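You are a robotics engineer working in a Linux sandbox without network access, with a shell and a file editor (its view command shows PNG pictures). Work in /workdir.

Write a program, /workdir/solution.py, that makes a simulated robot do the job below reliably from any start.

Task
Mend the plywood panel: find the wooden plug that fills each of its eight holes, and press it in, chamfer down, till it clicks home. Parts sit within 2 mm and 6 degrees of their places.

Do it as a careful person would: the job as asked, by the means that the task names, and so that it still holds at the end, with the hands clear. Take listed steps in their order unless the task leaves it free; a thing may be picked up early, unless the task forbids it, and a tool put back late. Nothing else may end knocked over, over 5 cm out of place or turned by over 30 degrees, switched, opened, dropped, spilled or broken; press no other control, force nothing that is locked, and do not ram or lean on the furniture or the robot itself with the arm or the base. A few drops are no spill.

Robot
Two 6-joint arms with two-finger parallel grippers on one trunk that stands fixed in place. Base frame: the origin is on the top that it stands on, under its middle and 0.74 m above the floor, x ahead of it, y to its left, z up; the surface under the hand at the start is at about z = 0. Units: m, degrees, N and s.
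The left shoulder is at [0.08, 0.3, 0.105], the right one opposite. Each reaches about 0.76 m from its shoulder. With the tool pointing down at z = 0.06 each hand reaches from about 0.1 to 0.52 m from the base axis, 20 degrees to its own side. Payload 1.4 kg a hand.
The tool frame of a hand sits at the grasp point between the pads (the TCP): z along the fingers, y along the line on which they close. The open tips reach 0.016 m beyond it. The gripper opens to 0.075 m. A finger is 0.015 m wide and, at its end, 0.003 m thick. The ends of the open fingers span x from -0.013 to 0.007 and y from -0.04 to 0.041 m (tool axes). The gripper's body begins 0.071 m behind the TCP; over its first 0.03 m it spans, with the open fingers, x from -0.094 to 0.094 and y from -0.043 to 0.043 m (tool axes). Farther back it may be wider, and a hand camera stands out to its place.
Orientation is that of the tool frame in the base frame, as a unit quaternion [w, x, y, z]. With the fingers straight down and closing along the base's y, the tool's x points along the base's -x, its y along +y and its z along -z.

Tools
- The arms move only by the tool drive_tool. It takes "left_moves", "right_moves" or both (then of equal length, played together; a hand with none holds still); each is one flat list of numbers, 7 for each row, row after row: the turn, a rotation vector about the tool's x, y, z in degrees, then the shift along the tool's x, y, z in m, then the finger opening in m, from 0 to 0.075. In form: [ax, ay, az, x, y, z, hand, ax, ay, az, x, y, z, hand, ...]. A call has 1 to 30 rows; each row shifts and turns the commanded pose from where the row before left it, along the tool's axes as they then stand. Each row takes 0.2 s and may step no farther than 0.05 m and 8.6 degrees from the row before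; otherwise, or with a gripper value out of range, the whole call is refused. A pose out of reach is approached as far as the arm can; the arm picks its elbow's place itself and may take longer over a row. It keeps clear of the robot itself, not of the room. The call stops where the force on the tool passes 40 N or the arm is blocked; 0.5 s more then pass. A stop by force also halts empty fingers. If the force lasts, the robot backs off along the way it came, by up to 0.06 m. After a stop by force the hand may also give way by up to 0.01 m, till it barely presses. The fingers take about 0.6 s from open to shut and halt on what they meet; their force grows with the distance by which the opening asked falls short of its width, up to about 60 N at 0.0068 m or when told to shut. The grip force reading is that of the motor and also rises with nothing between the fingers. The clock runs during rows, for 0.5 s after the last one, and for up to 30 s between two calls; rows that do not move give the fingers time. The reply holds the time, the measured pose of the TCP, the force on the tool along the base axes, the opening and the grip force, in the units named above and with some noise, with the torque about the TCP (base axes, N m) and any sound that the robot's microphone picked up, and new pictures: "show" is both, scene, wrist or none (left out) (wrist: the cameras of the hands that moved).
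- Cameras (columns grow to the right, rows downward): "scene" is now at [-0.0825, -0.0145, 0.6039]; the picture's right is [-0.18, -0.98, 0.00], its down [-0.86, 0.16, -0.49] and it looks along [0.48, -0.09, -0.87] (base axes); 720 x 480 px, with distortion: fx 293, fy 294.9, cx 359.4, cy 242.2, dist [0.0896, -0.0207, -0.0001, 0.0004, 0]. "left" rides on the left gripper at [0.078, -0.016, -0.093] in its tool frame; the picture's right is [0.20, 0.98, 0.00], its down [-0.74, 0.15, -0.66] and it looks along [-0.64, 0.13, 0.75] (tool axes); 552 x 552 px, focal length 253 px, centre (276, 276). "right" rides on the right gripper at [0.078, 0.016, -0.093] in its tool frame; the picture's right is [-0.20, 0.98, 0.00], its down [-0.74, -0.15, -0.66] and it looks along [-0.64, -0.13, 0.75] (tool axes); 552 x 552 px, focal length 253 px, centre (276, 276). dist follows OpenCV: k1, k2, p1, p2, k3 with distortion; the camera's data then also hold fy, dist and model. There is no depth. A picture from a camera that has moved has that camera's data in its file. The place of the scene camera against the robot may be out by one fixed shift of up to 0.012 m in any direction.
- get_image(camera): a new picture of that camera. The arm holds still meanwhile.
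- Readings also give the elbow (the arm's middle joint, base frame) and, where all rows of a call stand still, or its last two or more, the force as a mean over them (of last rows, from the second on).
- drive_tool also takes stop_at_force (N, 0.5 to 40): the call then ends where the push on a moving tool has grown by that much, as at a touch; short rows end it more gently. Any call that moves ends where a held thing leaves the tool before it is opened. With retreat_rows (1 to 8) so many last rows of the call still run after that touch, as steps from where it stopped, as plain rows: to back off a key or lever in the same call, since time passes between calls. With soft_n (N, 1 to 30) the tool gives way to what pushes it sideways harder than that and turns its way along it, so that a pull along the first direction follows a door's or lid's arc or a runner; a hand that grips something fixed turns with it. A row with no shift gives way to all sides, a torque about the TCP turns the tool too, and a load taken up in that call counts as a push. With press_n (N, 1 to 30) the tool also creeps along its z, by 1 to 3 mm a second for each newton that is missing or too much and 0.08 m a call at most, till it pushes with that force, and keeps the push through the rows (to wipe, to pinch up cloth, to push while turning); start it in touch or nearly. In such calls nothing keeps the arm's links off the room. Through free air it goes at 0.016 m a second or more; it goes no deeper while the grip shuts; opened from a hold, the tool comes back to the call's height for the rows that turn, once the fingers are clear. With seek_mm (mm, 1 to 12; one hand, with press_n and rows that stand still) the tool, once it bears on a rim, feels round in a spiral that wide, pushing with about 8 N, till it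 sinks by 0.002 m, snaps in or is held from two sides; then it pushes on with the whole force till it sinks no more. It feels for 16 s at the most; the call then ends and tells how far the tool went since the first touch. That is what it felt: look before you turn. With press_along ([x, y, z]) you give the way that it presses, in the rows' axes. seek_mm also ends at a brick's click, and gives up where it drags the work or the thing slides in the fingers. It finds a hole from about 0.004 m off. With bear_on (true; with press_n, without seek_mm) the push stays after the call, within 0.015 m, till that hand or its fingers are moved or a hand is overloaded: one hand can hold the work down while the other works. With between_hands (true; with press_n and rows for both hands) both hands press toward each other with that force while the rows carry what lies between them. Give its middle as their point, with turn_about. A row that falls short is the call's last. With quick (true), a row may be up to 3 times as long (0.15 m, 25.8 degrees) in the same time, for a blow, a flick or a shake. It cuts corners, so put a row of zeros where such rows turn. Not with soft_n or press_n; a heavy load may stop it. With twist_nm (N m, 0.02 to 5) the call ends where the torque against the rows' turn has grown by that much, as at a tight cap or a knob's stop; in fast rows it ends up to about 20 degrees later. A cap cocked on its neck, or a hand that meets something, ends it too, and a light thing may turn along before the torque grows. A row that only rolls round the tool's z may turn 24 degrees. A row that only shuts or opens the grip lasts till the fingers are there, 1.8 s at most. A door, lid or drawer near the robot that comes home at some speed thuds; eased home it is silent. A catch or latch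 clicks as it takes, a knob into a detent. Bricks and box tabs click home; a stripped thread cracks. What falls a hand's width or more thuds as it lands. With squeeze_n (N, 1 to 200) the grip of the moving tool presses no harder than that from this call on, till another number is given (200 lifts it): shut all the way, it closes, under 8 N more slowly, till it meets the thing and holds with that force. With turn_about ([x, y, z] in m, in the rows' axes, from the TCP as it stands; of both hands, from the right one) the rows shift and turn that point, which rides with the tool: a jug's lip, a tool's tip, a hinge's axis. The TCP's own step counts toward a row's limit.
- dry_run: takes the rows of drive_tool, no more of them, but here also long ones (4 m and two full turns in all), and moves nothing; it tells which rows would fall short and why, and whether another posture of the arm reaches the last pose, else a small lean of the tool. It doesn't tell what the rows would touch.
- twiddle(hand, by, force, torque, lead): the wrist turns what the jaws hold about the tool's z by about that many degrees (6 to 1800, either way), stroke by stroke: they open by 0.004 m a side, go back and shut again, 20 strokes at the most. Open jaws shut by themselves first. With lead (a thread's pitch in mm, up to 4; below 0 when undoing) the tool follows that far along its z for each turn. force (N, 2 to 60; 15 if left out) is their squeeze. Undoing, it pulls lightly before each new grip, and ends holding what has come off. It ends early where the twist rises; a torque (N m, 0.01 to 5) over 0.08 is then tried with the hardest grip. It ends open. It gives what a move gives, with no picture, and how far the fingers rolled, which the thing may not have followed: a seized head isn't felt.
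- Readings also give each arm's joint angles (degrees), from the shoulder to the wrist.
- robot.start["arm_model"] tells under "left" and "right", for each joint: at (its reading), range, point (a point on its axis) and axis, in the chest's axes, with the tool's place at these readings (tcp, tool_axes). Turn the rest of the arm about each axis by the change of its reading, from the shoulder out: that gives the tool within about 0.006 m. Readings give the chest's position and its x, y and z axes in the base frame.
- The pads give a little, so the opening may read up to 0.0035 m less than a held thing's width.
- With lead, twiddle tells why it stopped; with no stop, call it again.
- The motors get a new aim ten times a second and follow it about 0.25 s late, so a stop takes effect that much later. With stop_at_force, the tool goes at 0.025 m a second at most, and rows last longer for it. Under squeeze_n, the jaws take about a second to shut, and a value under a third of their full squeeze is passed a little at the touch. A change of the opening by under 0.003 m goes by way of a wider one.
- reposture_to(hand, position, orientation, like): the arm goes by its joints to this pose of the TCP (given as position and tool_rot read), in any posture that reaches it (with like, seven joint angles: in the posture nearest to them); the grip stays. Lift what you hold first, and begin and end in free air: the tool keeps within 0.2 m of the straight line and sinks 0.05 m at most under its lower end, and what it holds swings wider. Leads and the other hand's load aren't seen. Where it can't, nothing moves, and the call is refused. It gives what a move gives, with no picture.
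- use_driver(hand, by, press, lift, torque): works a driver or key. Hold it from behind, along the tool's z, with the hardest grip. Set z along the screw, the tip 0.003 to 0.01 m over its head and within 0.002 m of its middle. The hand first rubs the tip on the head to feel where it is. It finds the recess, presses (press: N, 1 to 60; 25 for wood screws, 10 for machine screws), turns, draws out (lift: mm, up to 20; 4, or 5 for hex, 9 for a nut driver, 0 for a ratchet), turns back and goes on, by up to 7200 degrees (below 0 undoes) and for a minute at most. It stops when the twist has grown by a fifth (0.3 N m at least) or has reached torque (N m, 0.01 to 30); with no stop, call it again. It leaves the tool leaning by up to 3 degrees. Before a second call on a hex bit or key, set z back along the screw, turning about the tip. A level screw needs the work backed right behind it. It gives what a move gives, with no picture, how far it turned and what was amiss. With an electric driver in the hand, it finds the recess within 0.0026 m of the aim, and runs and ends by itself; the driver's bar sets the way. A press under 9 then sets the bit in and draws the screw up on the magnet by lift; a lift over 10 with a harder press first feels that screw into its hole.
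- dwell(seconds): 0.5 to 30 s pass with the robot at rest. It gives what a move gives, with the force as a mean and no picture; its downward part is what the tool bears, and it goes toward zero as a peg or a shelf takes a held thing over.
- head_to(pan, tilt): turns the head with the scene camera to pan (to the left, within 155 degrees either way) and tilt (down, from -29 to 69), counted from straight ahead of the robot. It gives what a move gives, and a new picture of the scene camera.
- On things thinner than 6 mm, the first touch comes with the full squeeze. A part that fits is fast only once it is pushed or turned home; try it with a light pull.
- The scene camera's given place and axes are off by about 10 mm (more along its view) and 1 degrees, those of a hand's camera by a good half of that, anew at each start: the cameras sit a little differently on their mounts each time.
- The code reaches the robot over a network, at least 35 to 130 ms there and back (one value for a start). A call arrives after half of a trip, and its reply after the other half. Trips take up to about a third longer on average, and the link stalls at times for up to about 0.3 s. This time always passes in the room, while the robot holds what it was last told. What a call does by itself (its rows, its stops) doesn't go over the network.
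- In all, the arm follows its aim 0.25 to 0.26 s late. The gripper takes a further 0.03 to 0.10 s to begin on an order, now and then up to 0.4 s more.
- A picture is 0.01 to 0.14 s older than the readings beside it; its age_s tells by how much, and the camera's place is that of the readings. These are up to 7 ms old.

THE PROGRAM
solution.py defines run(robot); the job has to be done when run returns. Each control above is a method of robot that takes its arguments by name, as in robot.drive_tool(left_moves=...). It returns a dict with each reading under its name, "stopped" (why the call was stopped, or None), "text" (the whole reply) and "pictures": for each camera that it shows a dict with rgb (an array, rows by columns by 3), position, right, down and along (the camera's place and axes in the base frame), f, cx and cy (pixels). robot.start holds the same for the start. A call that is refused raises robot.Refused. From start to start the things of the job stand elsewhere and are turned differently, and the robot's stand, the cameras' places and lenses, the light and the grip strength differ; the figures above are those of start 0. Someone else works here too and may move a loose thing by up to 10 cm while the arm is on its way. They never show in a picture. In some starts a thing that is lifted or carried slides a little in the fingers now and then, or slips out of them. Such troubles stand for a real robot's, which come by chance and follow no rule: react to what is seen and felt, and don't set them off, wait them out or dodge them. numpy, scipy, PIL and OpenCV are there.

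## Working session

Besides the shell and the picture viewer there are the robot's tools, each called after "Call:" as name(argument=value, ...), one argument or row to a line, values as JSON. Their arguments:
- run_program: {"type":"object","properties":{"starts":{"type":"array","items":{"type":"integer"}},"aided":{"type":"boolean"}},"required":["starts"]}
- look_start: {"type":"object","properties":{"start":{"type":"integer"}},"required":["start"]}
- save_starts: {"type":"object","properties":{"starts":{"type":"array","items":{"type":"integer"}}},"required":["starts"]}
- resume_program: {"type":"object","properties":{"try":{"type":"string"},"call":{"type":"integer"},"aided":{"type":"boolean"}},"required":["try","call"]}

Start 0 reads:
time: 0.0
left_position: [0.3972, 0.2962, 0.1199]
left_tool_rot: [-0.006, 0.0, 1.0, -0.003]
left_wrist_force: [-0.4, 0.6, -0.1]
left_moment: [-0.02, 0.02, -0.04]
left_opening: 0.075
left_grasp_force: 0.0
left_joint angles: [0.5, 25.2, 0.0, 75.0, 80.5, 89.7, 0.4]
left_elbow: [0.1936, 0.2988, 0.3441]
right_position: [0.3963, -0.2963, 0.1224]
right_tool_rot: [-0.013, -0.002, 1.0, 0.003]
right_wrist_force: [-0.1, -0.4, -0.1]
right_moment: [0.04, 0.0, 0.02]
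right_opening: 0.0749
right_grasp_force: 0.1
right_joint angles: [0.5, 25.8, 0.0, 73.7, 82.0, 89.7, 0.3]
right_elbow: [0.1963, -0.2988, 0.3433]
chest position: [0.0001, 0.0002, 0.1051]
chest axes: [[1.0, 0.0, 0.0], [0.0, 1.0, 0.0], [0.0, 0.0, 1.0]]
head pan, tilt: [-10.6, 60.8]
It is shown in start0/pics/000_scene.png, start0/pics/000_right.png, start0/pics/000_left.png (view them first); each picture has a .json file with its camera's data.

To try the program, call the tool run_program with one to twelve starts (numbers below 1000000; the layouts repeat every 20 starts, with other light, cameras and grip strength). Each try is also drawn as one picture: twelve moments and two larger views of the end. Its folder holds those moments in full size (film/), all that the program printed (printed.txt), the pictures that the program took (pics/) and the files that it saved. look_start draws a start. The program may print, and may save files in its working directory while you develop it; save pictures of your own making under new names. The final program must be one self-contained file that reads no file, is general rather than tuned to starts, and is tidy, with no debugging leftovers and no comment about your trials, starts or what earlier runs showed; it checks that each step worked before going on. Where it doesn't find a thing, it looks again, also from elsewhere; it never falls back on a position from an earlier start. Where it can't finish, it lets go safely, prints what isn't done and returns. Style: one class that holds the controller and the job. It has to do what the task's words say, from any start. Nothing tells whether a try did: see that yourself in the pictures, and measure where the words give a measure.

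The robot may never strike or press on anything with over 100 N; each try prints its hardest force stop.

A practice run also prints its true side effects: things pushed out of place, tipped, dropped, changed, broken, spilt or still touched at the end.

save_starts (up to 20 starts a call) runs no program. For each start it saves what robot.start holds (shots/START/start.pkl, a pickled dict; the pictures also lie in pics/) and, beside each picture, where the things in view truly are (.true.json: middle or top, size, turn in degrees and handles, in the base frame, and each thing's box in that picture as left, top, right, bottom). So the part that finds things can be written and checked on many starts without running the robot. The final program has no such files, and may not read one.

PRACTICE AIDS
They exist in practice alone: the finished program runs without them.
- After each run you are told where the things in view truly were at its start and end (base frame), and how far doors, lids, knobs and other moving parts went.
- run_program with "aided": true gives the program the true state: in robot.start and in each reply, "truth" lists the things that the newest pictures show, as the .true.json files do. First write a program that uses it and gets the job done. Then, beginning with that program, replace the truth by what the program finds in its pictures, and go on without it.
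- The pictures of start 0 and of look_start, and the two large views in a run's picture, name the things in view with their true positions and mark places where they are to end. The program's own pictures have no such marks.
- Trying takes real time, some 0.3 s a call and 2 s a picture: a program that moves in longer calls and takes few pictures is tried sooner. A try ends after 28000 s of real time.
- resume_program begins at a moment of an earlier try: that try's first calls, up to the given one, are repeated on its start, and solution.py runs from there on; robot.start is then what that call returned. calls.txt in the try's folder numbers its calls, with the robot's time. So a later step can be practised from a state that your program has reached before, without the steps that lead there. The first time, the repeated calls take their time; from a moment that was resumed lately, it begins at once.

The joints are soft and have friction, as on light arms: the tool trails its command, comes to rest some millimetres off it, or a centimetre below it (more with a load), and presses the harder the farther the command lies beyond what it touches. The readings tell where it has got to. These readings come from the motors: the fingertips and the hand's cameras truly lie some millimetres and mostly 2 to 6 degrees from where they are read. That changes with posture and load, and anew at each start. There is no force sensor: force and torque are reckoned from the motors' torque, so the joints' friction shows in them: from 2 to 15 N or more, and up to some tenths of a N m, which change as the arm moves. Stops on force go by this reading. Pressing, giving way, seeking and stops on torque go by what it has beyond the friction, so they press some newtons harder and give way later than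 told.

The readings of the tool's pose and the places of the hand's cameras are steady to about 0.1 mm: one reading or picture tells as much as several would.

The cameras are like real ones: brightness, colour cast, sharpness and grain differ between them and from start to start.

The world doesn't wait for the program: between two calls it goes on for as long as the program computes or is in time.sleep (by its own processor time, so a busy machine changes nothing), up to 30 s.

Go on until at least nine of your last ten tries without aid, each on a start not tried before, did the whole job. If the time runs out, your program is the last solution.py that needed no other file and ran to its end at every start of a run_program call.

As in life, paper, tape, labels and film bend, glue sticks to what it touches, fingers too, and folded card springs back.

```bash
cd /workdir; ls -laR . | head -50; for f in start0/pics/*.json; do echo $f; cat $f; echo; done; nproc; free -g; python3 -c "import cv2, numpy, scipy; print(cv2.__version__, numpy.__version__, scipy.__version__)"
```

```text
.:
total 16
drwxr-xr-x  4 agent agent 4096 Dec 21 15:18 .
drwxr-xr-x 22 root  root  4096 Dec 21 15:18 ..
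drwxr-xr-x  2 agent agent 4096 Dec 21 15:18 pics
drwxr-xr-x  3 agent agent 4096 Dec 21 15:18 start0

./pics:
total 8
drwxr-xr-x 2 agent agent 4096 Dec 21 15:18 .
drwxr-xr-x 4 agent agent 4096 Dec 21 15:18 ..

./start0:
total 12
drwxr-xr-x 3 agent agent 4096 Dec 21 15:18 .
drwxr-xr-x 4 agent agent 4096 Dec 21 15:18 ..
drwxr-xr-x 2 agent agent 4096 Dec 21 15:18 pics

./start0/pics:
total 1168
drwxr-xr-x 2 agent agent   4096 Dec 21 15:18 .
drwxr-xr-x 3 agent agent   4096 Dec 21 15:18 ..
-rw-r--r-- 1 agent agent    198 Jan  1  1970 000_left.json
-rw-r--r-- 1 agent agent 396641 Jan  1  1970 000_left.png
-rw-r--r-- 1 agent agent    200 Jan  1  1970 000_right.json
-rw-r--r-- 1 agent agent 335855 Jan  1  1970 000_right.png
-rw-r--r-- 1 agent agent    278 Jan  1  1970 000_scene.json
-rw-r--r-- 1 agent agent 438364 Jan  1  1970 000_scene.png
start0/pics/000_left.json
{"position": [0.321, 0.2807, 0.2156], "right": [-0.2032, 0.9791, -0.0008], "down": [0.7466, 0.1555, 0.6467], "along": [0.6333, 0.1309, -0.7627], "f": 253.0, "cx": 276.0, "cy": 276.0, "age_s": 0.044}
start0/pics/000_right.json
{"position": [0.3208, -0.2804, 0.2184], "right": [0.1984, 0.9801, -0.0001], "down": [0.7563, -0.153, 0.6361], "along": [0.6234, -0.1262, -0.7717], "f": 253.0, "cx": 276.0, "cy": 276.0, "age_s": 0.034}
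start0/pics/000_scene.json
{"position": [-0.0825, -0.0145, 0.6039], "right": [-0.1847, -0.9828, 0.0], "down": [-0.8582, 0.1613, -0.4873], "along": [0.4789, -0.09, -0.8732], "f": 293.0, "cx": 359.4, "cy": 242.2, "fy": 294.9, "dist": [0.0896, -0.0207, -0.0001, 0.0004, 0], "model": "radial", "age_s": 0.027}
2
               total        used        free      shared  buff/cache   available
Mem:               3           0           3           0           0           3
Swap:              0           0           0
4.12.0 2.3.5 1.16.1
```

View /workdir/start0/pics/000_scene.png

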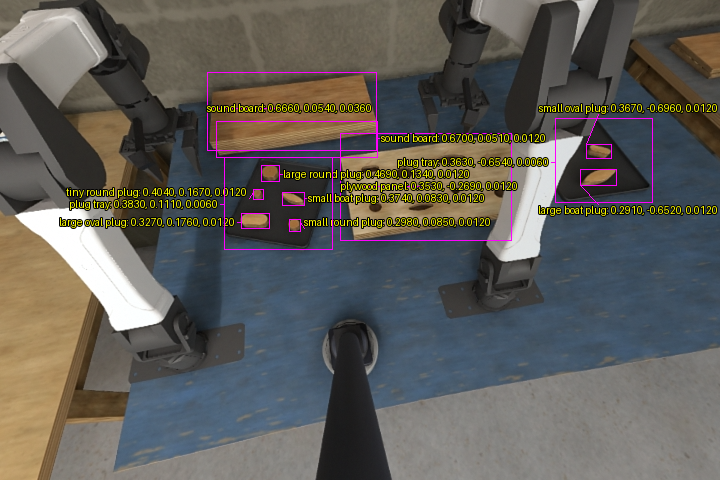

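View /workdir/start0/pics/000_right.png

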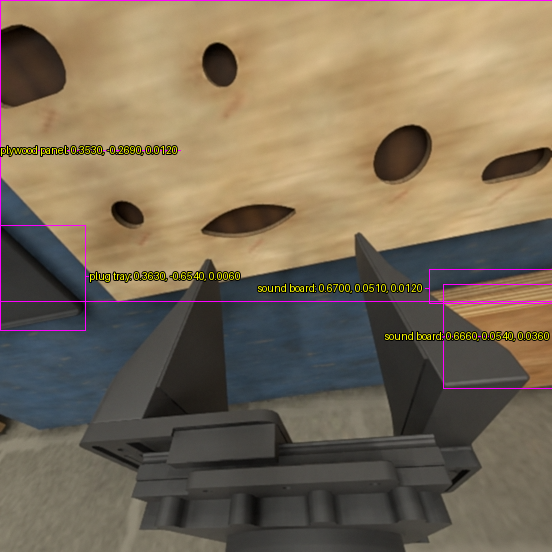

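View /workdir/start0/pics/000_left.png

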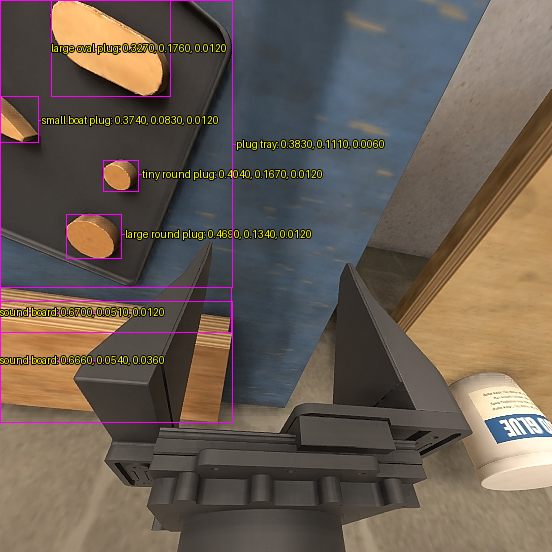

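Call:
save_starts(
  starts=[0,1,2,3,4,5,6,7,8,9,10,11,12,13,14,15,16,17,18,19],
)

```text
shots/0: start.pkl, pics/000_scene.true.json, pics/000_right.true.json, pics/000_left.true.json
shots/1: start.pkl, pics/000_scene.true.json, pics/000_right.true.json, pics/000_left.true.json
shots/2: start.pkl, pics/000_scene.true.json, pics/000_right.true.json, pics/000_left.true.json
shots/3: start.pkl, pics/000_scene.true.json, pics/000_right.true.json, pics/000_left.true.json
shots/4: start.pkl, pics/000_scene.true.json, pics/000_right.true.json, pics/000_left.true.json
shots/5: start.pkl, pics/000_scene.true.json, pics/000_right.true.json, pics/000_left.true.json
shots/6: start.pkl, pics/000_scene.true.json, pics/000_right.true.json, pics/000_left.true.json
shots/7: start.pkl, pics/000_scene.true.json, pics/000_right.true.json, pics/000_left.true.json
shots/8: start.pkl, pics/000_scene.true.json, pics/000_right.true.json, pics/000_left.true.json
shots/9: start.pkl, pics/000_scene.true.json, pics/000_right.true.json, pics/000_left.true.json
shots/10: start.pkl, pics/000_scene.true.json, pics/000_right.true.json, pics/000_left.true.json
shots/11: start.pkl, pics/000_scene.true.json, pics/000_right.true.json, pics/000_left.true.json
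shots/12: start.pkl, pics/000_scene.true.json, pics/000_right.true.json, pics/000_left.true.json
shots/13: start.pkl, pics/000_scene.true.json, pics/000_right.true.json, pics/000_left.true.json
shots/14: start.pkl, pics/000_scene.true.json, pics/000_right.true.json, pics/000_left.true.json
shots/15: start.pkl, pics/000_scene.true.json, pics/000_right.true.json, pics/000_left.true.json
shots/16: start.pkl, pics/000_scene.true.json, pics/000_right.true.json, pics/000_left.true.json
shots/17: start.pkl, pics/000_scene.true.json, pics/000_right.true.json, pics/000_left.true.json
shots/18: start.pkl, pics/000_scene.true.json, pics/000_right.true.json, pics/000_left.true.json
shots/19: start.pkl, pics/000_scene.true.json, pics/000_right.true.json, pics/000_left.true.json
```

```bash
cd /workdir; ls -R shots/0; cat shots/0/pics/000_scene.true.json; echo; python3 -c "
import pickle,pprint
d=pickle.load(open('shots/0/start.pkl','rb'))
for k,v in d.items():
    if k=='pictures':
        for c,p in v.items(): print(c,{a:(b if a!='rgb' else b.shape) for a,b in p.items()})
    else: print(k, ':', v)
"
```

```text
shots/0:
pics
start.pkl

shots/0/pics:
000_left.json
000_left.png
000_left.true.json
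000_right.json
000_right.png
000_right.true.json
000_scene.json
000_scene.png
000_scene.true.json
{"time_s": 0.0, "things": [{"name": "plywood panel", "centre": [0.353, -0.269, 0.012], "size": [0.44, 0.24, 0.024], "yaw": -91.0, "tilt": 0, "foot_top_z": [0.0, 0.024], "box": [340, 133, 511, 240]}, {"name": "small boat plug", "centre": [0.374, 0.083, 0.012], "size": [0.058, 0.018, 0.016], "yaw": -125.0, "tilt": 0, "foot_top_z": [0.004, 0.02], "box": [282, 192, 304, 205]}, {"name": "tiny round plug", "centre": [0.404, 0.167, 0.012], "size": [0.02, 0.02, 0.016], "yaw": -111.0, "tilt": 0, "foot_top_z": [0.004, 0.02], "box": [253, 189, 263, 199]}, {"name": "large oval plug", "centre": [0.327, 0.176, 0.012], "size": [0.062, 0.03, 0.016], "yaw": -103.0, "tilt": 0, "foot_top_z": [0.004, 0.02], "box": [241, 213, 269, 228]}, {"name": "small oval plug", "centre": [0.367, -0.696, 0.012], "size": [0.046, 0.02, 0.016], "yaw": -126.0, "tilt": 0, "foot_top_z": [0.004, 0.02], "box": [586, 144, 611, 158]}, {"name": "large round plug", "centre": [0.469, 0.134, 0.012], "size": [0.04, 0.04, 0.016], "yaw": -111.0, "tilt": 0, "foot_top_z": [0.004, 0.02], "box": [261, 165, 279, 181]}, {"name": "large boat plug", "centre": [0.291, -0.652, 0.012], "size": [0.082, 0.028, 0.016], "yaw": -79.0, "tilt": 0, "foot_top_z": [0.004, 0.02], "box": [580, 169, 616, 185]}, {"name": "small round plug", "centre": [0.298, 0.085, 0.012], "size": [0.025, 0.025, 0.016], "yaw": -111.0, "tilt": 0, "foot_top_z": [0.004, 0.02], "box": [289, 219, 300, 231]}, {"name": "plug tray", "centre": [0.383, 0.111, 0.006], "size": [0.2, 0.245, 0.011], "yaw": -111.0, "tilt": 0, "foot_top_z": [0.0, 0.011], "box": [224, 157, 332, 249]}, {"name": "sound board", "centre": [0.666, 0.054, 0.036], "size": [0.44, 0.2, 0.024], "yaw": -90.0, "tilt":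 0, "foot_top_z": [0.024, 0.048], "box": [207, 72, 376, 150]}, {"name": "plug tray", "centre": [0.363, -0.654, 0.006], "size": [0.2, 0.245, 0.011], "yaw": -91.0, "tilt": 0, "foot_top_z": [0.0, 0.011], "box": [555, 118, 652, 202]}, {"name": "sound board", "centre": [0.67, 0.051, 0.012], "size": [0.44, 0.2, 0.024], "yaw": -89.0, "tilt": 0, "foot_top_z": [0.0, 0.024], "box": [216, 121, 377, 157]}]}
stopped : None
text : time: 0.0
left_position: [0.3972, 0.2962, 0.1199]
left_tool_rot: [-0.006, 0.0, 1.0, -0.003]
left_wrist_force: [-0.4, 0.6, -0.1]
left_moment: [-0.02, 0.02, -0.04]
left_opening: 0.075
left_grasp_force: 0.0
left_joint angles: [0.5, 25.2, 0.0, 75.0, 80.5, 89.7, 0.4]
left_elbow: [0.1936, 0.2988, 0.3441]
right_position: [0.3963, -0.2963, 0.1224]
right_tool_rot: [-0.013, -0.002, 1.0, 0.003]
right_wrist_force: [-0.1, -0.4, -0.1]
right_moment: [0.04, 0.0, 0.02]
right_opening: 0.0749
right_grasp_force: 0.1
right_joint angles: [0.5, 25.8, 0.0, 73.7, 82.0, 89.7, 0.3]
right_elbow: [0.1963, -0.2988, 0.3433]
chest position: [0.0001, 0.0002, 0.1051]
chest axes: [[1.0, 0.0, 0.0], [0.0, 1.0, 0.0], [0.0, 0.0, 1.0]]
head pan, tilt: [-10.6, 60.8]
time : 0.0
left_position : [0.3972, 0.2962, 0.1199]
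left_tool_rot : [-0.006, 0.0, 1.0, -0.003]
left_wrist_force : [-0.4, 0.6, -0.1]
left_moment : [-0.02, 0.02, -0.04]
left_opening : 0.075
left_grasp_force : 0.0
left_joint angles : [0.5, 25.2, 0.0, 75.0, 80.5, 89.7, 0.4]
left_elbow : [0.1936, 0.2988, 0.3441]
right_position : [0.3963, -0.2963, 0.1224]
right_tool_rot : [-0.013, -0.002, 1.0, 0.003]
right_wrist_force : [-0.1, -0.4, -0.1]
right_moment : [0.04, 0.0, 0.02]
right_opening : 0.0749
right_grasp_force : 0.1
right_joint angles : [0.5, 25.8, 0.0, 73.7, 82.0, 89.7, 0.3]
right_elbow : [0.1963, -0.2988, 0.3433]
chest position : [0.0001, 0.0002, 0.1051]
chest axes : [[1.0, 0.0, 0.0], [0.0, 1.0, 0.0], [0.0, 0.0, 1.0]]
head pan, tilt : [-10.6, 60.8]
scene {'position': array([-0.0825, -0.0145,  0.6039]), 'right': array([-0.1847, -0.9828,  0.    ]), 'down': array([-0.8582,  0.1613, -0.4873]), 'along': array([ 0.4789, -0.09  , -0.8732]), 'f': 293.0, 'cx': 359.4, 'cy': 242.2, 'fy': 294.9, 'dist': array([ 0.0896, -0.0207, -0.0001,  0.0004,  0.    ]), 'model': 'radial', 'age_s': 0.027, 'rgb': (480, 720, 3)}
right {'position': array([ 0.3208, -0.2804,  0.2184]), 'right': array([ 1.984e-01,  9.801e-01, -1.000e-04]), 'down': array([ 0.7563, -0.153 ,  0.6361]), 'along': array([ 0.6234, -0.1262, -0.7717]), 'f': 253.0, 'cx': 276.0, 'cy': 276.0, 'age_s': 0.034, 'rgb': (552, 552, 3)}
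left {'position': array([0.321 , 0.2807, 0.2156]), 'right': array([-2.032e-01,  9.791e-01, -8.000e-04]), 'down': array([0.7466, 0.1555, 0.6467]), 'along': array([ 0.6333,  0.1309, -0.7627]), 'f': 253.0, 'cx': 276.0, 'cy': 276.0, 'age_s': 0.044, 'rgb': (552, 552, 3)}
arm_model : {'left': {'at': [0.46, 25.17, 0.0, 75.02, 80.49, 89.74, 0.43], 'range': [[-148.0, 173.0], [-88.0, 118.0], [0.0, 0.0], [2.0, 175.0], [-88.0, 88.0], [2.0, 178.0], [-118.0, 118.0]], 'point': [[0.06, 0.3, -0.0409], [0.08, 0.2998, 0.0], [0.08, 0.2998, 0.0], [0.1923, 0.2989, 0.239], [0.444, 0.2969, 0.2547], [0.4826, 0.2966, 0.1802], [0.4427, 0.2968, 0.1454]], 'axis': [[0.0, 0.0, -1.0], [0.0081, 1.0, 0.0], [0.0, 0.0, 0.0], [0.0081, 1.0, 0.0], [0.0081, 1.0, 0.0], [0.9999, -0.0081, -0.012], [0.012, 0.0045, 0.9999]], 'slides': [False, False, False, False, False, False, False], 'tcp': [0.3972, 0.2962, 0.0149], 'tool_axes': [[-0.9999, 0.0006, 0.012], [0.0006, 1.0, -0.0045], [-0.012, -0.0045, -0.9999]]}, 'right': {'at': [0.49, 25.77, 0.0, 73.72, 81.99, 89.74, 0.25], 'range': [[-148.0, 173.0], [-88.0, 118.0], [0.0, 0.0], [2.0, 175.0], [-88.0, 88.0], [2.0, 178.0], [-118.0, 118.0]], 'point': [[0.06, -0.3, -0.0409], [0.08, -0.2998, 0.0], [0.08, -0.2998, 0.0], [0.1948, -0.2988, 0.2378], [0.4463, -0.2967, 0.2566], [0.4839, -0.2964, 0.1816], [0.4435, -0.2966, 0.1473]], 'axis': [[0.0, 0.0, 1.0], [-0.0085, 1.0, 0.0], [0.0, 0.0, 0.0], [-0.0085, 1.0, 0.0], [-0.0085, 1.0, 0.0], [-0.9996, -0.0085, 0.0258], [-0.0258, 0.0044, -0.9997]], 'slides': [False, False, False, False, False, False, False], 'tcp': [0.3961, -0.2962, 0.0175], 'tool_axes': [[-0.9997, -0.0041, 0.0258], [-0.0039, 1.0, 0.0045], [-0.0258, 0.0044, -0.9997]]}}
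```

```bash
cd /workdir; python3 -c "
import json,pickle
import numpy as np, cv2
for s in range(20):
    t=json.load(open(f'shots/{s}/pics/000_scene.true.json'))
    d=pickle.load(open(f'shots/{s}/start.pkl','rb'))
    print('--',s, d['head pan, tilt'], d['left_position'], d['right_position'], d['scene']['position'], d['scene']['f'], d['left']['f'], d['chest position'])
    for x in sorted(t['things'],key=lambda x:x['name']): print('   ',x['name'],x['centre'],x['size'],x['yaw'],x['tilt'],x['foot_top_z'], {k:v for k,v in x.items() if k not in ('name','centre','size','yaw','tilt','foot_top_z','box')} or '')
ims=[pickle.load(open(f'shots/{s}/start.pkl','rb'))['scene']['rgb'] for s in range(20)]
for k in range(0,20,4):
    m=np.vstack([np.hstack(ims[k:k+2]),np.hstack(ims[k+2:k+4])])
    cv2.imwrite(f'm{k}.png',m[:,:,::-1])
"
```

```text
Traceback (most recent call last):
  File "<string>", line 7, in <module>
    print('--',s, d['head pan, tilt'], d['left_position'], d['right_position'], d['scene']['position'], d['scene']['f'], d['left']['f'], d['chest position'])
                                                                                ~^^^^^^^^^
KeyError: 'scene'
```

```bash
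cd /workdir; python3 -c "
import json,pickle
import numpy as np, cv2
for s in range(20):
    t=json.load(open(f'shots/{s}/pics/000_scene.true.json'))
    d=pickle.load(open(f'shots/{s}/start.pkl','rb'));P=d['pictures']
    print('--',s, d['head pan, tilt'], d['left_position'], d['right_position'], P['scene']['position'], P['scene']['f'], P['left']['f'], d['chest position'])
    for x in sorted(t['things'],key=lambda x:x['name']): print('   ',x['name'],x['centre'],x['size'],x['yaw'],x['tilt'], {k:v for k,v in x.items() if k not in ('name','centre','size','yaw','tilt','foot_top_z','box')} or '')
ims=[pickle.load(open(f'shots/{s}/start.pkl','rb'))['pictures']['scene']['rgb'] for s in range(20)]
for k in range(0,20,4):
    m=np.vstack([np.hstack(ims[k:k+2]),np.hstack(ims[k+2:k+4])])
    cv2.imwrite(f'm{k}.png',m[:,:,::-1])
"
```

```text
-- 0 [-10.6, 60.8] [0.3972, 0.2962, 0.1199] [0.3963, -0.2963, 0.1224] [-0.0825 -0.0145  0.6039] 293.0 253.0 [0.0001, 0.0002, 0.1051]
    large boat plug [0.291, -0.652, 0.012] [0.082, 0.028, 0.016] -79.0 0 
    large oval plug [0.327, 0.176, 0.012] [0.062, 0.03, 0.016] -103.0 0 
    large round plug [0.469, 0.134, 0.012] [0.04, 0.04, 0.016] -111.0 0 
    plug tray [0.383, 0.111, 0.006] [0.2, 0.245, 0.011] -111.0 0 
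    plug tray [0.363, -0.654, 0.006] [0.2, 0.245, 0.011] -91.0 0 
    plywood panel [0.353, -0.269, 0.012] [0.44, 0.24, 0.024] -91.0 0 
    small boat plug [0.374, 0.083, 0.012] [0.058, 0.018, 0.016] -125.0 0 
    small oval plug [0.367, -0.696, 0.012] [0.046, 0.02, 0.016] -126.0 0 
    small round plug [0.298, 0.085, 0.012] [0.025, 0.025, 0.016] -111.0 0 
    sound board [0.666, 0.054, 0.036] [0.44, 0.2, 0.024] -90.0 0 
    sound board [0.67, 0.051, 0.012] [0.44, 0.2, 0.024] -89.0 0 
    tiny round plug [0.404, 0.167, 0.012] [0.02, 0.02, 0.016] -111.0 0 
-- 1 [-24.6, 65.4] [0.397, 0.2964, 0.1299] [0.3941, -0.2968, 0.1266] [-0.095  -0.0297  0.5979] 257.6 253.0 [-0.0002, 0.0, 0.105]
    large boat plug [0.267, -0.674, 0.012] [0.082, 0.028, 0.016] -84.0 0 
    large oval plug [0.141, 0.123, 0.012] [0.062, 0.03, 0.016] -86.0 0 
    large round plug [0.289, 0.125, 0.012] [0.04, 0.04, 0.016] -94.0 0 
    medium round plug [0.345, -0.627, 0.012] [0.03, 0.03, 0.016] -96.0 0 
    plug tray [0.214, 0.078, 0.006] [0.2, 0.245, 0.011] -94.0 0 
    plug tray [0.339, -0.682, 0.006] [0.2, 0.245, 0.011] -96.0 0 
    plywood panel [0.364, -0.284, 0.012] [0.44, 0.24, 0.024] -95.0 0 
    small boat plug [0.213, 0.048, 0.012] [0.058, 0.018, 0.016] -108.0 0 
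    small oval plug [0.339, -0.724, 0.012] [0.046, 0.02, 0.016] -131.0 0 
    small round plug [0.14, 0.028, 0.012] [0.025, 0.025, 0.016] -94.0 0 
    sound board [0.666, 0.054, 0.036] [0.44, 0.2, 0.024] -90.0 0 
    sound board [0.67, 0.051, 0.012] [0.44, 0.2, 0.024] -89.0 0 
    tiny round plug [0.218, 0.138, 0.012] [0.02, 0.02, 0.016] -94.0 0 
-- 2 [-30.4, 56.3] [0.3969, 0.2965, 0.1287] [0.3963, -0.2968, 0.1221] [-0.0861 -0.0434  0.6104] 316.4 253.0 [0.0001, -0.0001, 0.105]
    large boat plug [0.225, -0.651, 0.012] [0.082, 0.028, 0.016] -95.0 0 
    large oval plug [0.23, 0.143, 0.012] [0.062, 0.03, 0.016] -79.0 0 
    large round plug [0.377, 0.161, 0.012] [0.04, 0.04, 0.016] -87.0 0 
    medium round plug [0.31, -0.62, 0.012] [0.03, 0.03, 0.016] -107.0 0 
    plug tray [0.307, 0.106, 0.006] [0.2, 0.245, 0.011] -87.0 0 
    plug tray [0.294, -0.673, 0.006] [0.2, 0.245, 0.011] -107.0 0 
    plywood panel [0.33, -0.271, 0.012] [0.44, 0.24, 0.024] -95.0 0 
    small boat plug [0.311, 0.076, 0.012] [0.058, 0.018, 0.016] -101.0 0 
    small oval plug [0.286, -0.714, 0.012] [0.046, 0.02, 0.016] -142.0 0 
    small round plug [0.24, 0.048, 0.012] [0.025, 0.025, 0.016] -87.0 0 
    sound board [0.666, 0.054, 0.036] [0.44, 0.2, 0.024] -90.0 0 
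    sound board [0.67, 0.051, 0.012] [0.44, 0.2, 0.024] -89.0 0 
    tiny round plug [0.304, 0.166, 0.012] [0.02, 0.02, 0.016] -87.0 0 
-- 3 [-27.7, 53.2] [0.3967, 0.2967, 0.1096] [0.3976, -0.2966, 0.124] [-0.0802 -0.0419  0.6151] 304.0 253.0 [-0.0001, 0.0001, 0.1049]
    large boat plug [0.359, -0.651, 0.012] [0.082, 0.028, 0.016] -84.0 0 
    large oval plug [0.279, 0.161, 0.012] [0.062, 0.03, 0.016] -88.0 0 
    large round plug [0.427, 0.158, 0.012] [0.04, 0.04, 0.016] -96.0 0 
    medium round plug [0.436, -0.604, 0.012] [0.03, 0.03, 0.016] -96.0 0 
    plug tray [0.35, 0.113, 0.006] [0.2, 0.245, 0.011] -96.0 0 
    plug tray [0.43, -0.659, 0.006] [0.2, 0.245, 0.011] -96.0 0 
    plywood panel [0.294, -0.266, 0.012] [0.44, 0.24, 0.024] -90.0 0 
    small boat plug [0.349, 0.083, 0.012] [0.058, 0.018, 0.016] -110.0 0 
    small oval plug [0.431, -0.701, 0.012] [0.046, 0.02, 0.016] -131.0 0 
    small round plug [0.275, 0.066, 0.012] [0.025, 0.025, 0.016] -96.0 0 
    sound board [0.666, 0.054, 0.036] [0.44, 0.2, 0.024] -90.0 0 
    sound board [0.67, 0.051, 0.012] [0.44, 0.2, 0.024] -89.0 0 
    tiny round plug [0.356, 0.173, 0.012] [0.02, 0.02, 0.016] -96.0 0 
-- 4 [-10.5, 62.1] [0.3981, 0.2964, 0.1171] [0.3965, -0.2967, 0.1225] [-0.0844 -0.014   0.6022] 305.5 253.0 [0.0001, 0.0001, 0.1049]
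    large boat plug [0.322, -0.63, 0.012] [0.082, 0.028, 0.016] -84.0 0 
    large oval plug [0.166, 0.145, 0.012] [0.062, 0.03, 0.016] -82.0 0 
    large round plug [0.313, 0.157, 0.012] [0.04, 0.04, 0.016] -90.0 0 
    medium round plug [0.4, -0.583, 0.012] [0.03, 0.03, 0.016] -96.0 0 
    plug tray [0.241, 0.105, 0.006] [0.2, 0.245, 0.011] -90.0 0 
    plug tray [0.394, -0.638, 0.006] [0.2, 0.245, 0.011] -96.0 0 
    plywood panel [0.354, -0.268, 0.012] [0.44, 0.24, 0.024] -92.0 0 
    small boat plug [0.243, 0.075, 0.012] [0.058, 0.018, 0.016] -104.0 0 
    small oval plug [0.394, -0.68, 0.012] [0.046, 0.02, 0.016] -131.0 0 
    small round plug [0.171, 0.05, 0.012] [0.025, 0.025, 0.016] -90.0 0 
    sound board [0.666, 0.054, 0.036] [0.44, 0.2, 0.024] -90.0 0 
    sound board [0.67, 0.051, 0.012] [0.44, 0.2, 0.024] -89.0 0 
    tiny round plug [0.241, 0.165, 0.012] [0.02, 0.02, 0.016] -90.0 0 
-- 5 [-29.7, 50.7] [0.3964, 0.2965, 0.1169] [0.3965, -0.2968, 0.1222] [-0.0788 -0.0463  0.6192] 291.3 253.0 [-0.0001, 0.0002, 0.105]
    large boat plug [0.294, -0.629, 0.012] [0.082, 0.028, 0.016] -90.0 0 
    large oval plug [0.317, 0.118, 0.012] [0.062, 0.03, 0.016] -81.0 0 
    large round plug [0.463, 0.133, 0.012] [0.04, 0.04, 0.016] -89.0 0 
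    medium round plug [0.376, -0.59, 0.012] [0.03, 0.03, 0.016] -102.0 0 
    plug tray [0.392, 0.08, 0.006] [0.2, 0.245, 0.011] -89.0 0 
    plug tray [0.364, -0.644, 0.006] [0.2, 0.245, 0.011] -102.0 0 
    plywood panel [0.285, -0.272, 0.012] [0.44, 0.24, 0.024] -93.0 0 
    small boat plug [0.395, 0.05, 0.012] [0.058, 0.018, 0.016] -103.0 0 
    small oval plug [0.36, -0.686, 0.012] [0.046, 0.02, 0.016] -137.0 0 
    small round plug [0.324, 0.023, 0.012] [0.025, 0.025, 0.016] -89.0 0 
    sound board [0.666, 0.054, 0.036] [0.44, 0.2, 0.024] -90.0 0 
    sound board [0.67, 0.051, 0.012] [0.44, 0.2, 0.024] -89.0 0 
    tiny round plug [0.391, 0.14, 0.012] [0.02, 0.02, 0.016] -89.0 0 
-- 6 [-28.8, 55.7] [0.3969, 0.2965, 0.1255] [0.397, -0.2968, 0.1219] [-0.0841 -0.0418  0.6114] 289.6 253.0 [0.0001, 0.0001, 0.1049]
    large boat plug [0.283, -0.671, 0.012] [0.082, 0.028, 0.016] -80.0 0 
    large oval plug [0.144, 0.144, 0.012] [0.062, 0.03, 0.016] -80.0 0 
    large round plug [0.291, 0.161, 0.012] [0.04, 0.04, 0.016] -88.0 0 
    medium round plug [0.358, -0.619, 0.012] [0.03, 0.03, 0.016] -92.0 0 
    plug tray [0.221, 0.106, 0.006] [0.2, 0.245, 0.011] -88.0 0 
    plug tray [0.355, -0.674, 0.006] [0.2, 0.245, 0.011] -92.0 0 
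    plywood panel [0.344, -0.272, 0.012] [0.44, 0.24, 0.024] -85.0 0 
    small boat plug [0.224, 0.076, 0.012] [0.058, 0.018, 0.016] -102.0 0 
    small oval plug [0.359, -0.716, 0.012] [0.046, 0.02, 0.016] -127.0 0 
    small round plug [0.153, 0.049, 0.012] [0.025, 0.025, 0.016] -88.0 0 
    sound board [0.666, 0.054, 0.036] [0.44, 0.2, 0.024] -90.0 0 
    sound board [0.67, 0.051, 0.012] [0.44, 0.2, 0.024] -89.0 0 
    tiny round plug [0.218, 0.166, 0.012] [0.02, 0.02, 0.016] -88.0 0 
-- 7 [-27.7, 60.7] [0.3973, 0.2972, 0.1253] [0.3962, -0.2966, 0.122] [-0.0899 -0.0368  0.6041] 360.4 253.0 [-0.0002, 0.0003, 0.1052]
    large boat plug [0.268, -0.646, 0.012] [0.082, 0.028, 0.016] -101.0 0 
    large oval plug [0.186, 0.161, 0.012] [0.062, 0.03, 0.016] -83.0 0 
    large round plug [0.334, 0.171, 0.012] [0.04, 0.04, 0.016] -91.0 0 
    medium round plug [0.355, -0.623, 0.012] [0.03, 0.03, 0.016] -113.0 0 
    plug tray [0.261, 0.12, 0.006] [0.2, 0.245, 0.011] -91.0 0 
    plug tray [0.334, -0.674, 0.006] [0.2, 0.245, 0.011] -113.0 0 
    plywood panel [0.364, -0.282, 0.012] [0.44, 0.24, 0.024] -92.0 0 
    small boat plug [0.262, 0.09, 0.012] [0.058, 0.018, 0.016] -105.0 0 
    small oval plug [0.323, -0.715, 0.012] [0.046, 0.02, 0.016] -148.0 0 
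    small round plug [0.19, 0.066, 0.012] [0.025, 0.025, 0.016] -91.0 0 
    sound board [0.666, 0.054, 0.036] [0.44, 0.2, 0.024] -90.0 0 
    sound board [0.67, 0.051, 0.012] [0.44, 0.2, 0.024] -89.0 0 
    tiny round plug [0.262, 0.18, 0.012] [0.02, 0.02, 0.016] -91.0 0 
-- 8 [-24.8, 57.0] [0.3972, 0.2968, 0.1255] [0.3973, -0.2967, 0.1221] [-0.0831 -0.0356  0.6093] 294.3 253.0 [0.0, -0.0002, 0.1052]
    large boat plug [0.328, -0.678, 0.012] [0.082, 0.028, 0.016] -65.0 0 
    large oval plug [0.23, 0.175, 0.012] [0.062, 0.03, 0.016] -98.0 0 
    large round plug [0.375, 0.145, 0.012] [0.04, 0.04, 0.016] -106.0 0 
    medium round plug [0.386, -0.608, 0.012] [0.03, 0.03, 0.016] -77.0 0 
    plug tray [0.291, 0.115, 0.006] [0.2, 0.245, 0.011] -106.0 0 
    plug tray [0.399, -0.662, 0.006] [0.2, 0.245, 0.011] -77.0 0 
    plywood panel [0.284, -0.286, 0.012] [0.44, 0.24, 0.024] -88.0 0 
    small boat plug [0.285, 0.086, 0.012] [0.058, 0.018, 0.016] -120.0 0 
    small oval plug [0.413, -0.702, 0.012] [0.046, 0.02, 0.016] -112.0 0 
    small round plug [0.209, 0.082, 0.012] [0.025, 0.025, 0.016] -106.0 0 
    sound board [0.666, 0.054, 0.036] [0.44, 0.2, 0.024] -90.0 0 
    sound board [0.67, 0.051, 0.012] [0.44, 0.2, 0.024] -89.0 0 
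    tiny round plug [0.308, 0.173, 0.012] [0.02, 0.02, 0.016] -106.0 0 
-- 9 [-17.1, 54.8] [0.3978, 0.2965, 0.1192] [0.3975, -0.2967, 0.1216] [-0.076  -0.0258  0.6127] 284.6 253.0 [-0.0001, -0.0, 0.1049]
    large boat plug [0.318, -0.675, 0.012] [0.082, 0.028, 0.016] -80.0 0 
    large oval plug [0.312, 0.166, 0.012] [0.062, 0.03, 0.016] -94.0 0 
    large round plug [0.459, 0.148, 0.012] [0.04, 0.04, 0.016] -102.0 0 
    medium round plug [0.393, -0.623, 0.012] [0.03, 0.03, 0.016] -92.0 0 
    plug tray [0.378, 0.112, 0.006] [0.2, 0.245, 0.011] -102.0 0 
    plug tray [0.39, -0.678, 0.006] [0.2, 0.245, 0.011] -92.0 0 
    plywood panel [0.277, -0.294, 0.012] [0.44, 0.24, 0.024] -92.0 0 
    small boat plug [0.374, 0.082, 0.012] [0.058, 0.018, 0.016] -116.0 0 
    small oval plug [0.393, -0.721, 0.012] [0.046, 0.02, 0.016] -127.0 0 
    small round plug [0.298, 0.072, 0.012] [0.025, 0.025, 0.016] -102.0 0 
    sound board [0.666, 0.054, 0.036] [0.44, 0.2, 0.024] -90.0 0 
    sound board [0.67, 0.051, 0.012] [0.44, 0.2, 0.024] -89.0 0 
    tiny round plug [0.39, 0.17, 0.012] [0.02, 0.02, 0.016] -102.0 0 
-- 10 [-23.8, 52.3] [0.3985, 0.2973, 0.1122] [0.3948, -0.2965, 0.1231] [-0.0763 -0.0369  0.6167] 253.8 253.0 [0.0001, -0.0, 0.1049]
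    large boat plug [0.278, -0.647, 0.012] [0.082, 0.028, 0.016] -76.0 0 
    large oval plug [0.29, 0.152, 0.012] [0.062, 0.03, 0.016] -78.0 0 
    large round plug [0.436, 0.174, 0.012] [0.04, 0.04, 0.016] -86.0 0 
    medium round plug [0.347, -0.589, 0.012] [0.03, 0.03, 0.016] -88.0 0 
    plug tray [0.368, 0.118, 0.006] [0.2, 0.245, 0.011] -86.0 0 
    plug tray [0.35, -0.644, 0.006] [0.2, 0.245, 0.011] -88.0 0 
    plywood panel [0.35, -0.271, 0.012] [0.44, 0.24, 0.024] -85.0 0 
    small boat plug [0.372, 0.088, 0.012] [0.058, 0.018, 0.016] -100.0 0 
    small oval plug [0.357, -0.686, 0.012] [0.046, 0.02, 0.016] -123.0 0 
    small round plug [0.302, 0.058, 0.012] [0.025, 0.025, 0.016] -86.0 0 
    sound board [0.666, 0.054, 0.036] [0.44, 0.2, 0.024] -90.0 0 
    sound board [0.67, 0.051, 0.012] [0.44, 0.2, 0.024] -89.0 0 
    tiny round plug [0.364, 0.177, 0.012] [0.02, 0.02, 0.016] -86.0 0 
-- 11 [-23.1, 59.6] [0.3988, 0.2969, 0.1163] [0.3976, -0.2966, 0.1216] [-0.0857 -0.0317  0.6056] 266.5 253.0 [-0.0001, -0.0001, 0.1051]
    large boat plug [0.16, -0.661, 0.012] [0.082, 0.028, 0.016] -75.0 0 
    large oval plug [0.219, 0.13, 0.012] [0.062, 0.03, 0.016] -65.0 0 
    large round plug [0.355, 0.185, 0.012] [0.04, 0.04, 0.016] -73.0 0 
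    medium round plug [0.229, -0.603, 0.012] [0.03, 0.03, 0.016] -87.0 0 
    plug tray [0.302, 0.114, 0.006] [0.2, 0.245, 0.011] -73.0 0 
    plug tray [0.232, -0.657, 0.006] [0.2, 0.245, 0.011] -87.0 0 
    plywood panel [0.279, -0.289, 0.012] [0.44, 0.24, 0.024] -92.0 0 
    small boat plug [0.313, 0.086, 0.012] [0.058, 0.018, 0.016] -87.0 0 
    small oval plug [0.24, -0.699, 0.012] [0.046, 0.02, 0.016] -122.0 0 
    small round plug [0.252, 0.041, 0.012] [0.025, 0.025, 0.016] -73.0 0 
    sound board [0.666, 0.054, 0.036] [0.44, 0.2, 0.024] -90.0 0 
    sound board [0.67, 0.051, 0.012] [0.44, 0.2, 0.024] -89.0 0 
    tiny round plug [0.284, 0.172, 0.012] [0.02, 0.02, 0.016] -73.0 0 
-- 12 [-16.6, 51.9] [0.3969, 0.2964, 0.1167] [0.3961, -0.2968, 0.1218] [-0.0719 -0.0263  0.6173] 333.5 253.0 [-0.0001, -0.0001, 0.1049]
    large boat plug [0.321, -0.712, 0.012] [0.082, 0.028, 0.016] -50.0 0 
    large oval plug [0.285, 0.152, 0.012] [0.062, 0.03, 0.016] -83.0 0 
    large round plug [0.432, 0.162, 0.012] [0.04, 0.04, 0.016] -91.0 0 
    medium round plug [0.358, -0.63, 0.012] [0.03, 0.03, 0.016] -62.0 0 
    plug tray [0.359, 0.111, 0.006] [0.2, 0.245, 0.011] -91.0 0 
    plug tray [0.384, -0.679, 0.006] [0.2, 0.245, 0.011] -62.0 0 
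    plywood panel [0.362, -0.282, 0.012] [0.44, 0.24, 0.024] -82.0 0 
    small boat plug [0.361, 0.081, 0.012] [0.058, 0.018, 0.016] -105.0 0 
    small oval plug [0.408, -0.713, 0.012] [0.046, 0.02, 0.016] -97.0 0 
    small round plug [0.289, 0.056, 0.012] [0.025, 0.025, 0.016] -91.0 0 
    sound board [0.666, 0.054, 0.036] [0.44, 0.2, 0.024] -90.0 0 
    sound board [0.67, 0.051, 0.012] [0.44, 0.2, 0.024] -89.0 0 
    tiny round plug [0.36, 0.171, 0.012] [0.02, 0.02, 0.016] -91.0 0 
-- 13 [-25.0, 59.3] [0.3972, 0.2969, 0.128] [0.3973, -0.2971, 0.1218] [-0.0864 -0.0344  0.606 ] 260.2 253.0 [0.0001, 0.0001, 0.105]
    large boat plug [0.26, -0.698, 0.012] [0.082, 0.028, 0.016] -48.0 0 
    large oval plug [0.231, 0.154, 0.012] [0.062, 0.03, 0.016] -77.0 0 
    large round plug [0.376, 0.179, 0.012] [0.04, 0.04, 0.016] -85.0 0 
    medium round plug [0.295, -0.614, 0.012] [0.03, 0.03, 0.016] -60.0 0 
    plug tray [0.309, 0.121, 0.006] [0.2, 0.245, 0.011] -85.0 0 
    plug tray [0.323, -0.662, 0.006] [0.2, 0.245, 0.011] -60.0 0 
    plywood panel [0.302, -0.269, 0.012] [0.44, 0.24, 0.024] -91.0 0 
    small boat plug [0.314, 0.091, 0.012] [0.058, 0.018, 0.016] -99.0 0 
    small oval plug [0.348, -0.696, 0.012] [0.046, 0.02, 0.016] -95.0 0 
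    small round plug [0.244, 0.06, 0.012] [0.025, 0.025, 0.016] -85.0 0 
    sound board [0.666, 0.054, 0.036] [0.44, 0.2, 0.024] -90.0 0 
    sound board [0.67, 0.051, 0.012] [0.44, 0.2, 0.024] -89.0 0 
    tiny round plug [0.304, 0.181, 0.012] [0.02, 0.02, 0.016] -85.0 0 
-- 14 [-22.8, 59.8] [0.3971, 0.2965, 0.1239] [0.3973, -0.2969, 0.1222] [-0.0859 -0.0312  0.6053] 278.7 253.0 [0.0001, -0.0, 0.105]
    large boat plug [0.277, -0.659, 0.012] [0.082, 0.028, 0.016] -97.0 0 
    large oval plug [0.233, 0.157, 0.012] [0.062, 0.03, 0.016] -90.0 0 
    large round plug [0.38, 0.148, 0.012] [0.04, 0.04, 0.016] -98.0 0 
    medium round plug [0.363, -0.631, 0.012] [0.03, 0.03, 0.016] -109.0 0 
    plug tray [0.302, 0.107, 0.006] [0.2, 0.245, 0.011] -98.0 0 
    plug tray [0.345, -0.683, 0.006] [0.2, 0.245, 0.011] -109.0 0 
    plywood panel [0.344, -0.279, 0.012] [0.44, 0.24, 0.024] -83.0 0 
    small boat plug [0.299, 0.077, 0.012] [0.058, 0.018, 0.016] -112.0 0 
    small oval plug [0.336, -0.724, 0.012] [0.046, 0.02, 0.016] -144.0 0 
    small round plug [0.224, 0.062, 0.012] [0.025, 0.025, 0.016] -98.0 0 
    sound board [0.666, 0.054, 0.036] [0.44, 0.2, 0.024] -90.0 0 
    sound board [0.67, 0.051, 0.012] [0.44, 0.2, 0.024] -89.0 0 
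    tiny round plug [0.31, 0.166, 0.012] [0.02, 0.02, 0.016] -98.0 0 
-- 15 [-22.5, 64.1] [0.398, 0.2965, 0.105] [0.3992, -0.2969, 0.1274] [-0.092  -0.0282  0.5996] 348.9 253.0 [0.0002, 0.0001, 0.105]
    large boat plug [0.29, -0.648, 0.012] [0.082, 0.028, 0.016] -75.0 0 
    large oval plug [0.216, 0.139, 0.012] [0.062, 0.03, 0.016] -78.0 0 
    large round plug [0.362, 0.16, 0.012] [0.04, 0.04, 0.016] -86.0 0 
    plug tray [0.293, 0.104, 0.006] [0.2, 0.245, 0.011] -86.0 0 
    plug tray [0.362, -0.644, 0.006] [0.2, 0.245, 0.011] -87.0 0 
    plywood panel [0.32, -0.28, 0.012] [0.44, 0.24, 0.024] -99.0 0 
    small boat plug [0.297, 0.074, 0.012] [0.058, 0.018, 0.016] -100.0 0 
    small oval plug [0.369, -0.686, 0.012] [0.046, 0.02, 0.016] -122.0 0 
    small round plug [0.227, 0.044, 0.012] [0.025, 0.025, 0.016] -86.0 0 
    sound board [0.666, 0.054, 0.036] [0.44, 0.2, 0.024] -90.0 0 
    sound board [0.67, 0.051, 0.012] [0.44, 0.2, 0.024] -89.0 0 
    tiny round plug [0.289, 0.164, 0.012] [0.02, 0.02, 0.016] -86.0 0 
-- 16 [-24.6, 57.9] [0.3971, 0.2968, 0.1274] [0.3971, -0.2967, 0.1219] [-0.0842 -0.0347  0.608 ] 332.5 253.0 [-0.0001, 0.0, 0.1049]
    large boat plug [0.222, -0.69, 0.012] [0.082, 0.028, 0.016] -64.0 0 
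    large oval plug [0.235, 0.158, 0.012] [0.062, 0.03, 0.016] -84.0 0 
    large round plug [0.382, 0.166, 0.012] [0.04, 0.04, 0.016] -92.0 0 
    medium round plug [0.278, -0.619, 0.012] [0.03, 0.03, 0.016] -76.0 0 
    plug tray [0.309, 0.116, 0.006] [0.2, 0.245, 0.011] -92.0 0 
    plug tray [0.291, -0.673, 0.006] [0.2, 0.245, 0.011] -76.0 0 
    plywood panel [0.305, -0.282, 0.012] [0.44, 0.24, 0.024] -93.0 0 
    small boat plug [0.31, 0.086, 0.012] [0.058, 0.018, 0.016] -106.0 0 
    small oval plug [0.307, -0.712, 0.012] [0.046, 0.02, 0.016] -111.0 0 
    small round plug [0.238, 0.063, 0.012] [0.025, 0.025, 0.016] -92.0 0 
    sound board [0.666, 0.054, 0.036] [0.44, 0.2, 0.024] -90.0 0 
    sound board [0.67, 0.051, 0.012] [0.44, 0.2, 0.024] -89.0 0 
    tiny round plug [0.311, 0.176, 0.012] [0.02, 0.02, 0.016] -92.0 0 
-- 17 [-15.3, 55.7] [0.3969, 0.2965, 0.1122] [0.3986, -0.2965, 0.1214] [-0.0764 -0.0229  0.6115] 275.8 253.0 [0.0, -0.0001, 0.105]
    large boat plug [0.236, -0.711, 0.012] [0.082, 0.028, 0.016] -49.0 0 
    large oval plug [0.201, 0.121, 0.012] [0.062, 0.03, 0.016] -59.0 0 
    large round plug [0.331, 0.19, 0.012] [0.04, 0.04, 0.016] -67.0 0 
    medium round plug [0.272, -0.628, 0.012] [0.03, 0.03, 0.016] -61.0 0 
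    plug tray [0.285, 0.113, 0.006] [0.2, 0.245, 0.011] -67.0 0 
    plug tray [0.299, -0.676, 0.006] [0.2, 0.245, 0.011] -61.0 0 
    plywood panel [0.281, -0.292, 0.012] [0.44, 0.24, 0.024] -90.0 0 
    small boat plug [0.299, 0.087, 0.012] [0.058, 0.018, 0.016] -81.0 0 
    small oval plug [0.323, -0.711, 0.012] [0.046, 0.02, 0.016] -96.0 0 
    small round plug [0.243, 0.035, 0.012] [0.025, 0.025, 0.016] -67.0 0 
    sound board [0.666, 0.054, 0.036] [0.44, 0.2, 0.024] -90.0 0 
    sound board [0.67, 0.051, 0.012] [0.44, 0.2, 0.024] -89.0 0 
    tiny round plug [0.262, 0.169, 0.012] [0.02, 0.02, 0.016] -67.0 0 
-- 18 [-13.2, 50.3] [0.3963, 0.2969, 0.1173] [0.3965, -0.2965, 0.1226] [-0.0684 -0.0215  0.6199] 253.3 253.0 [-0.0001, -0.0001, 0.105]
    large boat plug [0.223, -0.721, 0.012] [0.082, 0.028, 0.016] -45.0 0 
    large oval plug [0.292, 0.113, 0.012] [0.062, 0.03, 0.016] -65.0 0 
    large round plug [0.429, 0.167, 0.012] [0.04, 0.04, 0.016] -73.0 0 
    medium round plug [0.253, -0.636, 0.012] [0.03, 0.03, 0.016] -57.0 0 
    plug tray [0.376, 0.097, 0.006] [0.2, 0.245, 0.011] -73.0 0 
    plug tray [0.283, -0.682, 0.006] [0.2, 0.245, 0.011] -57.0 0 
    plywood panel [0.281, -0.286, 0.012] [0.44, 0.24, 0.024] -86.0 0 
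    small boat plug [0.386, 0.069, 0.012] [0.058, 0.018, 0.016] -87.0 0 
    small oval plug [0.31, -0.714, 0.012] [0.046, 0.02, 0.016] -92.0 0 
    small round plug [0.324, 0.024, 0.012] [0.025, 0.025, 0.016] -73.0 0 
    sound board [0.666, 0.054, 0.036] [0.44, 0.2, 0.024] -90.0 0 
    sound board [0.67, 0.051, 0.012] [0.44, 0.2, 0.024] -89.0 0 
    tiny round plug [0.358, 0.154, 0.012] [0.02, 0.02, 0.016] -73.0 0 
-- 19 [-17.3, 58.7] [0.3967, 0.2969, 0.1276] [0.3969, -0.2964, 0.1225] [-0.0815 -0.0244  0.607 ] 298.0 253.0 [0.0001, -0.0, 0.1052]
    large boat plug [0.221, -0.657, 0.012] [0.082, 0.028, 0.016] -92.0 0 
    large oval plug [0.175, 0.166, 0.012] [0.062, 0.03, 0.016] -99.0 0 
    large round plug [0.319, 0.134, 0.012] [0.04, 0.04, 0.016] -107.0 0 
    medium round plug [0.304, -0.621, 0.012] [0.03, 0.03, 0.016] -104.0 0 
    plug tray [0.235, 0.106, 0.006] [0.2, 0.245, 0.011] -107.0 0 
    plug tray [0.291, -0.674, 0.006] [0.2, 0.245, 0.011] -104.0 0 
    plywood panel [0.361, -0.283, 0.012] [0.44, 0.24, 0.024] -83.0 0 
    small boat plug [0.228, 0.076, 0.012] [0.058, 0.018, 0.016] -121.0 0 
    small oval plug [0.286, -0.716, 0.012] [0.046, 0.02, 0.016] -139.0 0 
    small round plug [0.152, 0.073, 0.012] [0.025, 0.025, 0.016] -107.0 0 
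    sound board [0.666, 0.054, 0.036] [0.44, 0.2, 0.024] -90.0 0 
    sound board [0.67, 0.051, 0.012] [0.44, 0.2, 0.024] -89.0 0 
    tiny round plug [0.252, 0.163, 0.012] [0.02, 0.02, 0.016] -107.0 0 
```

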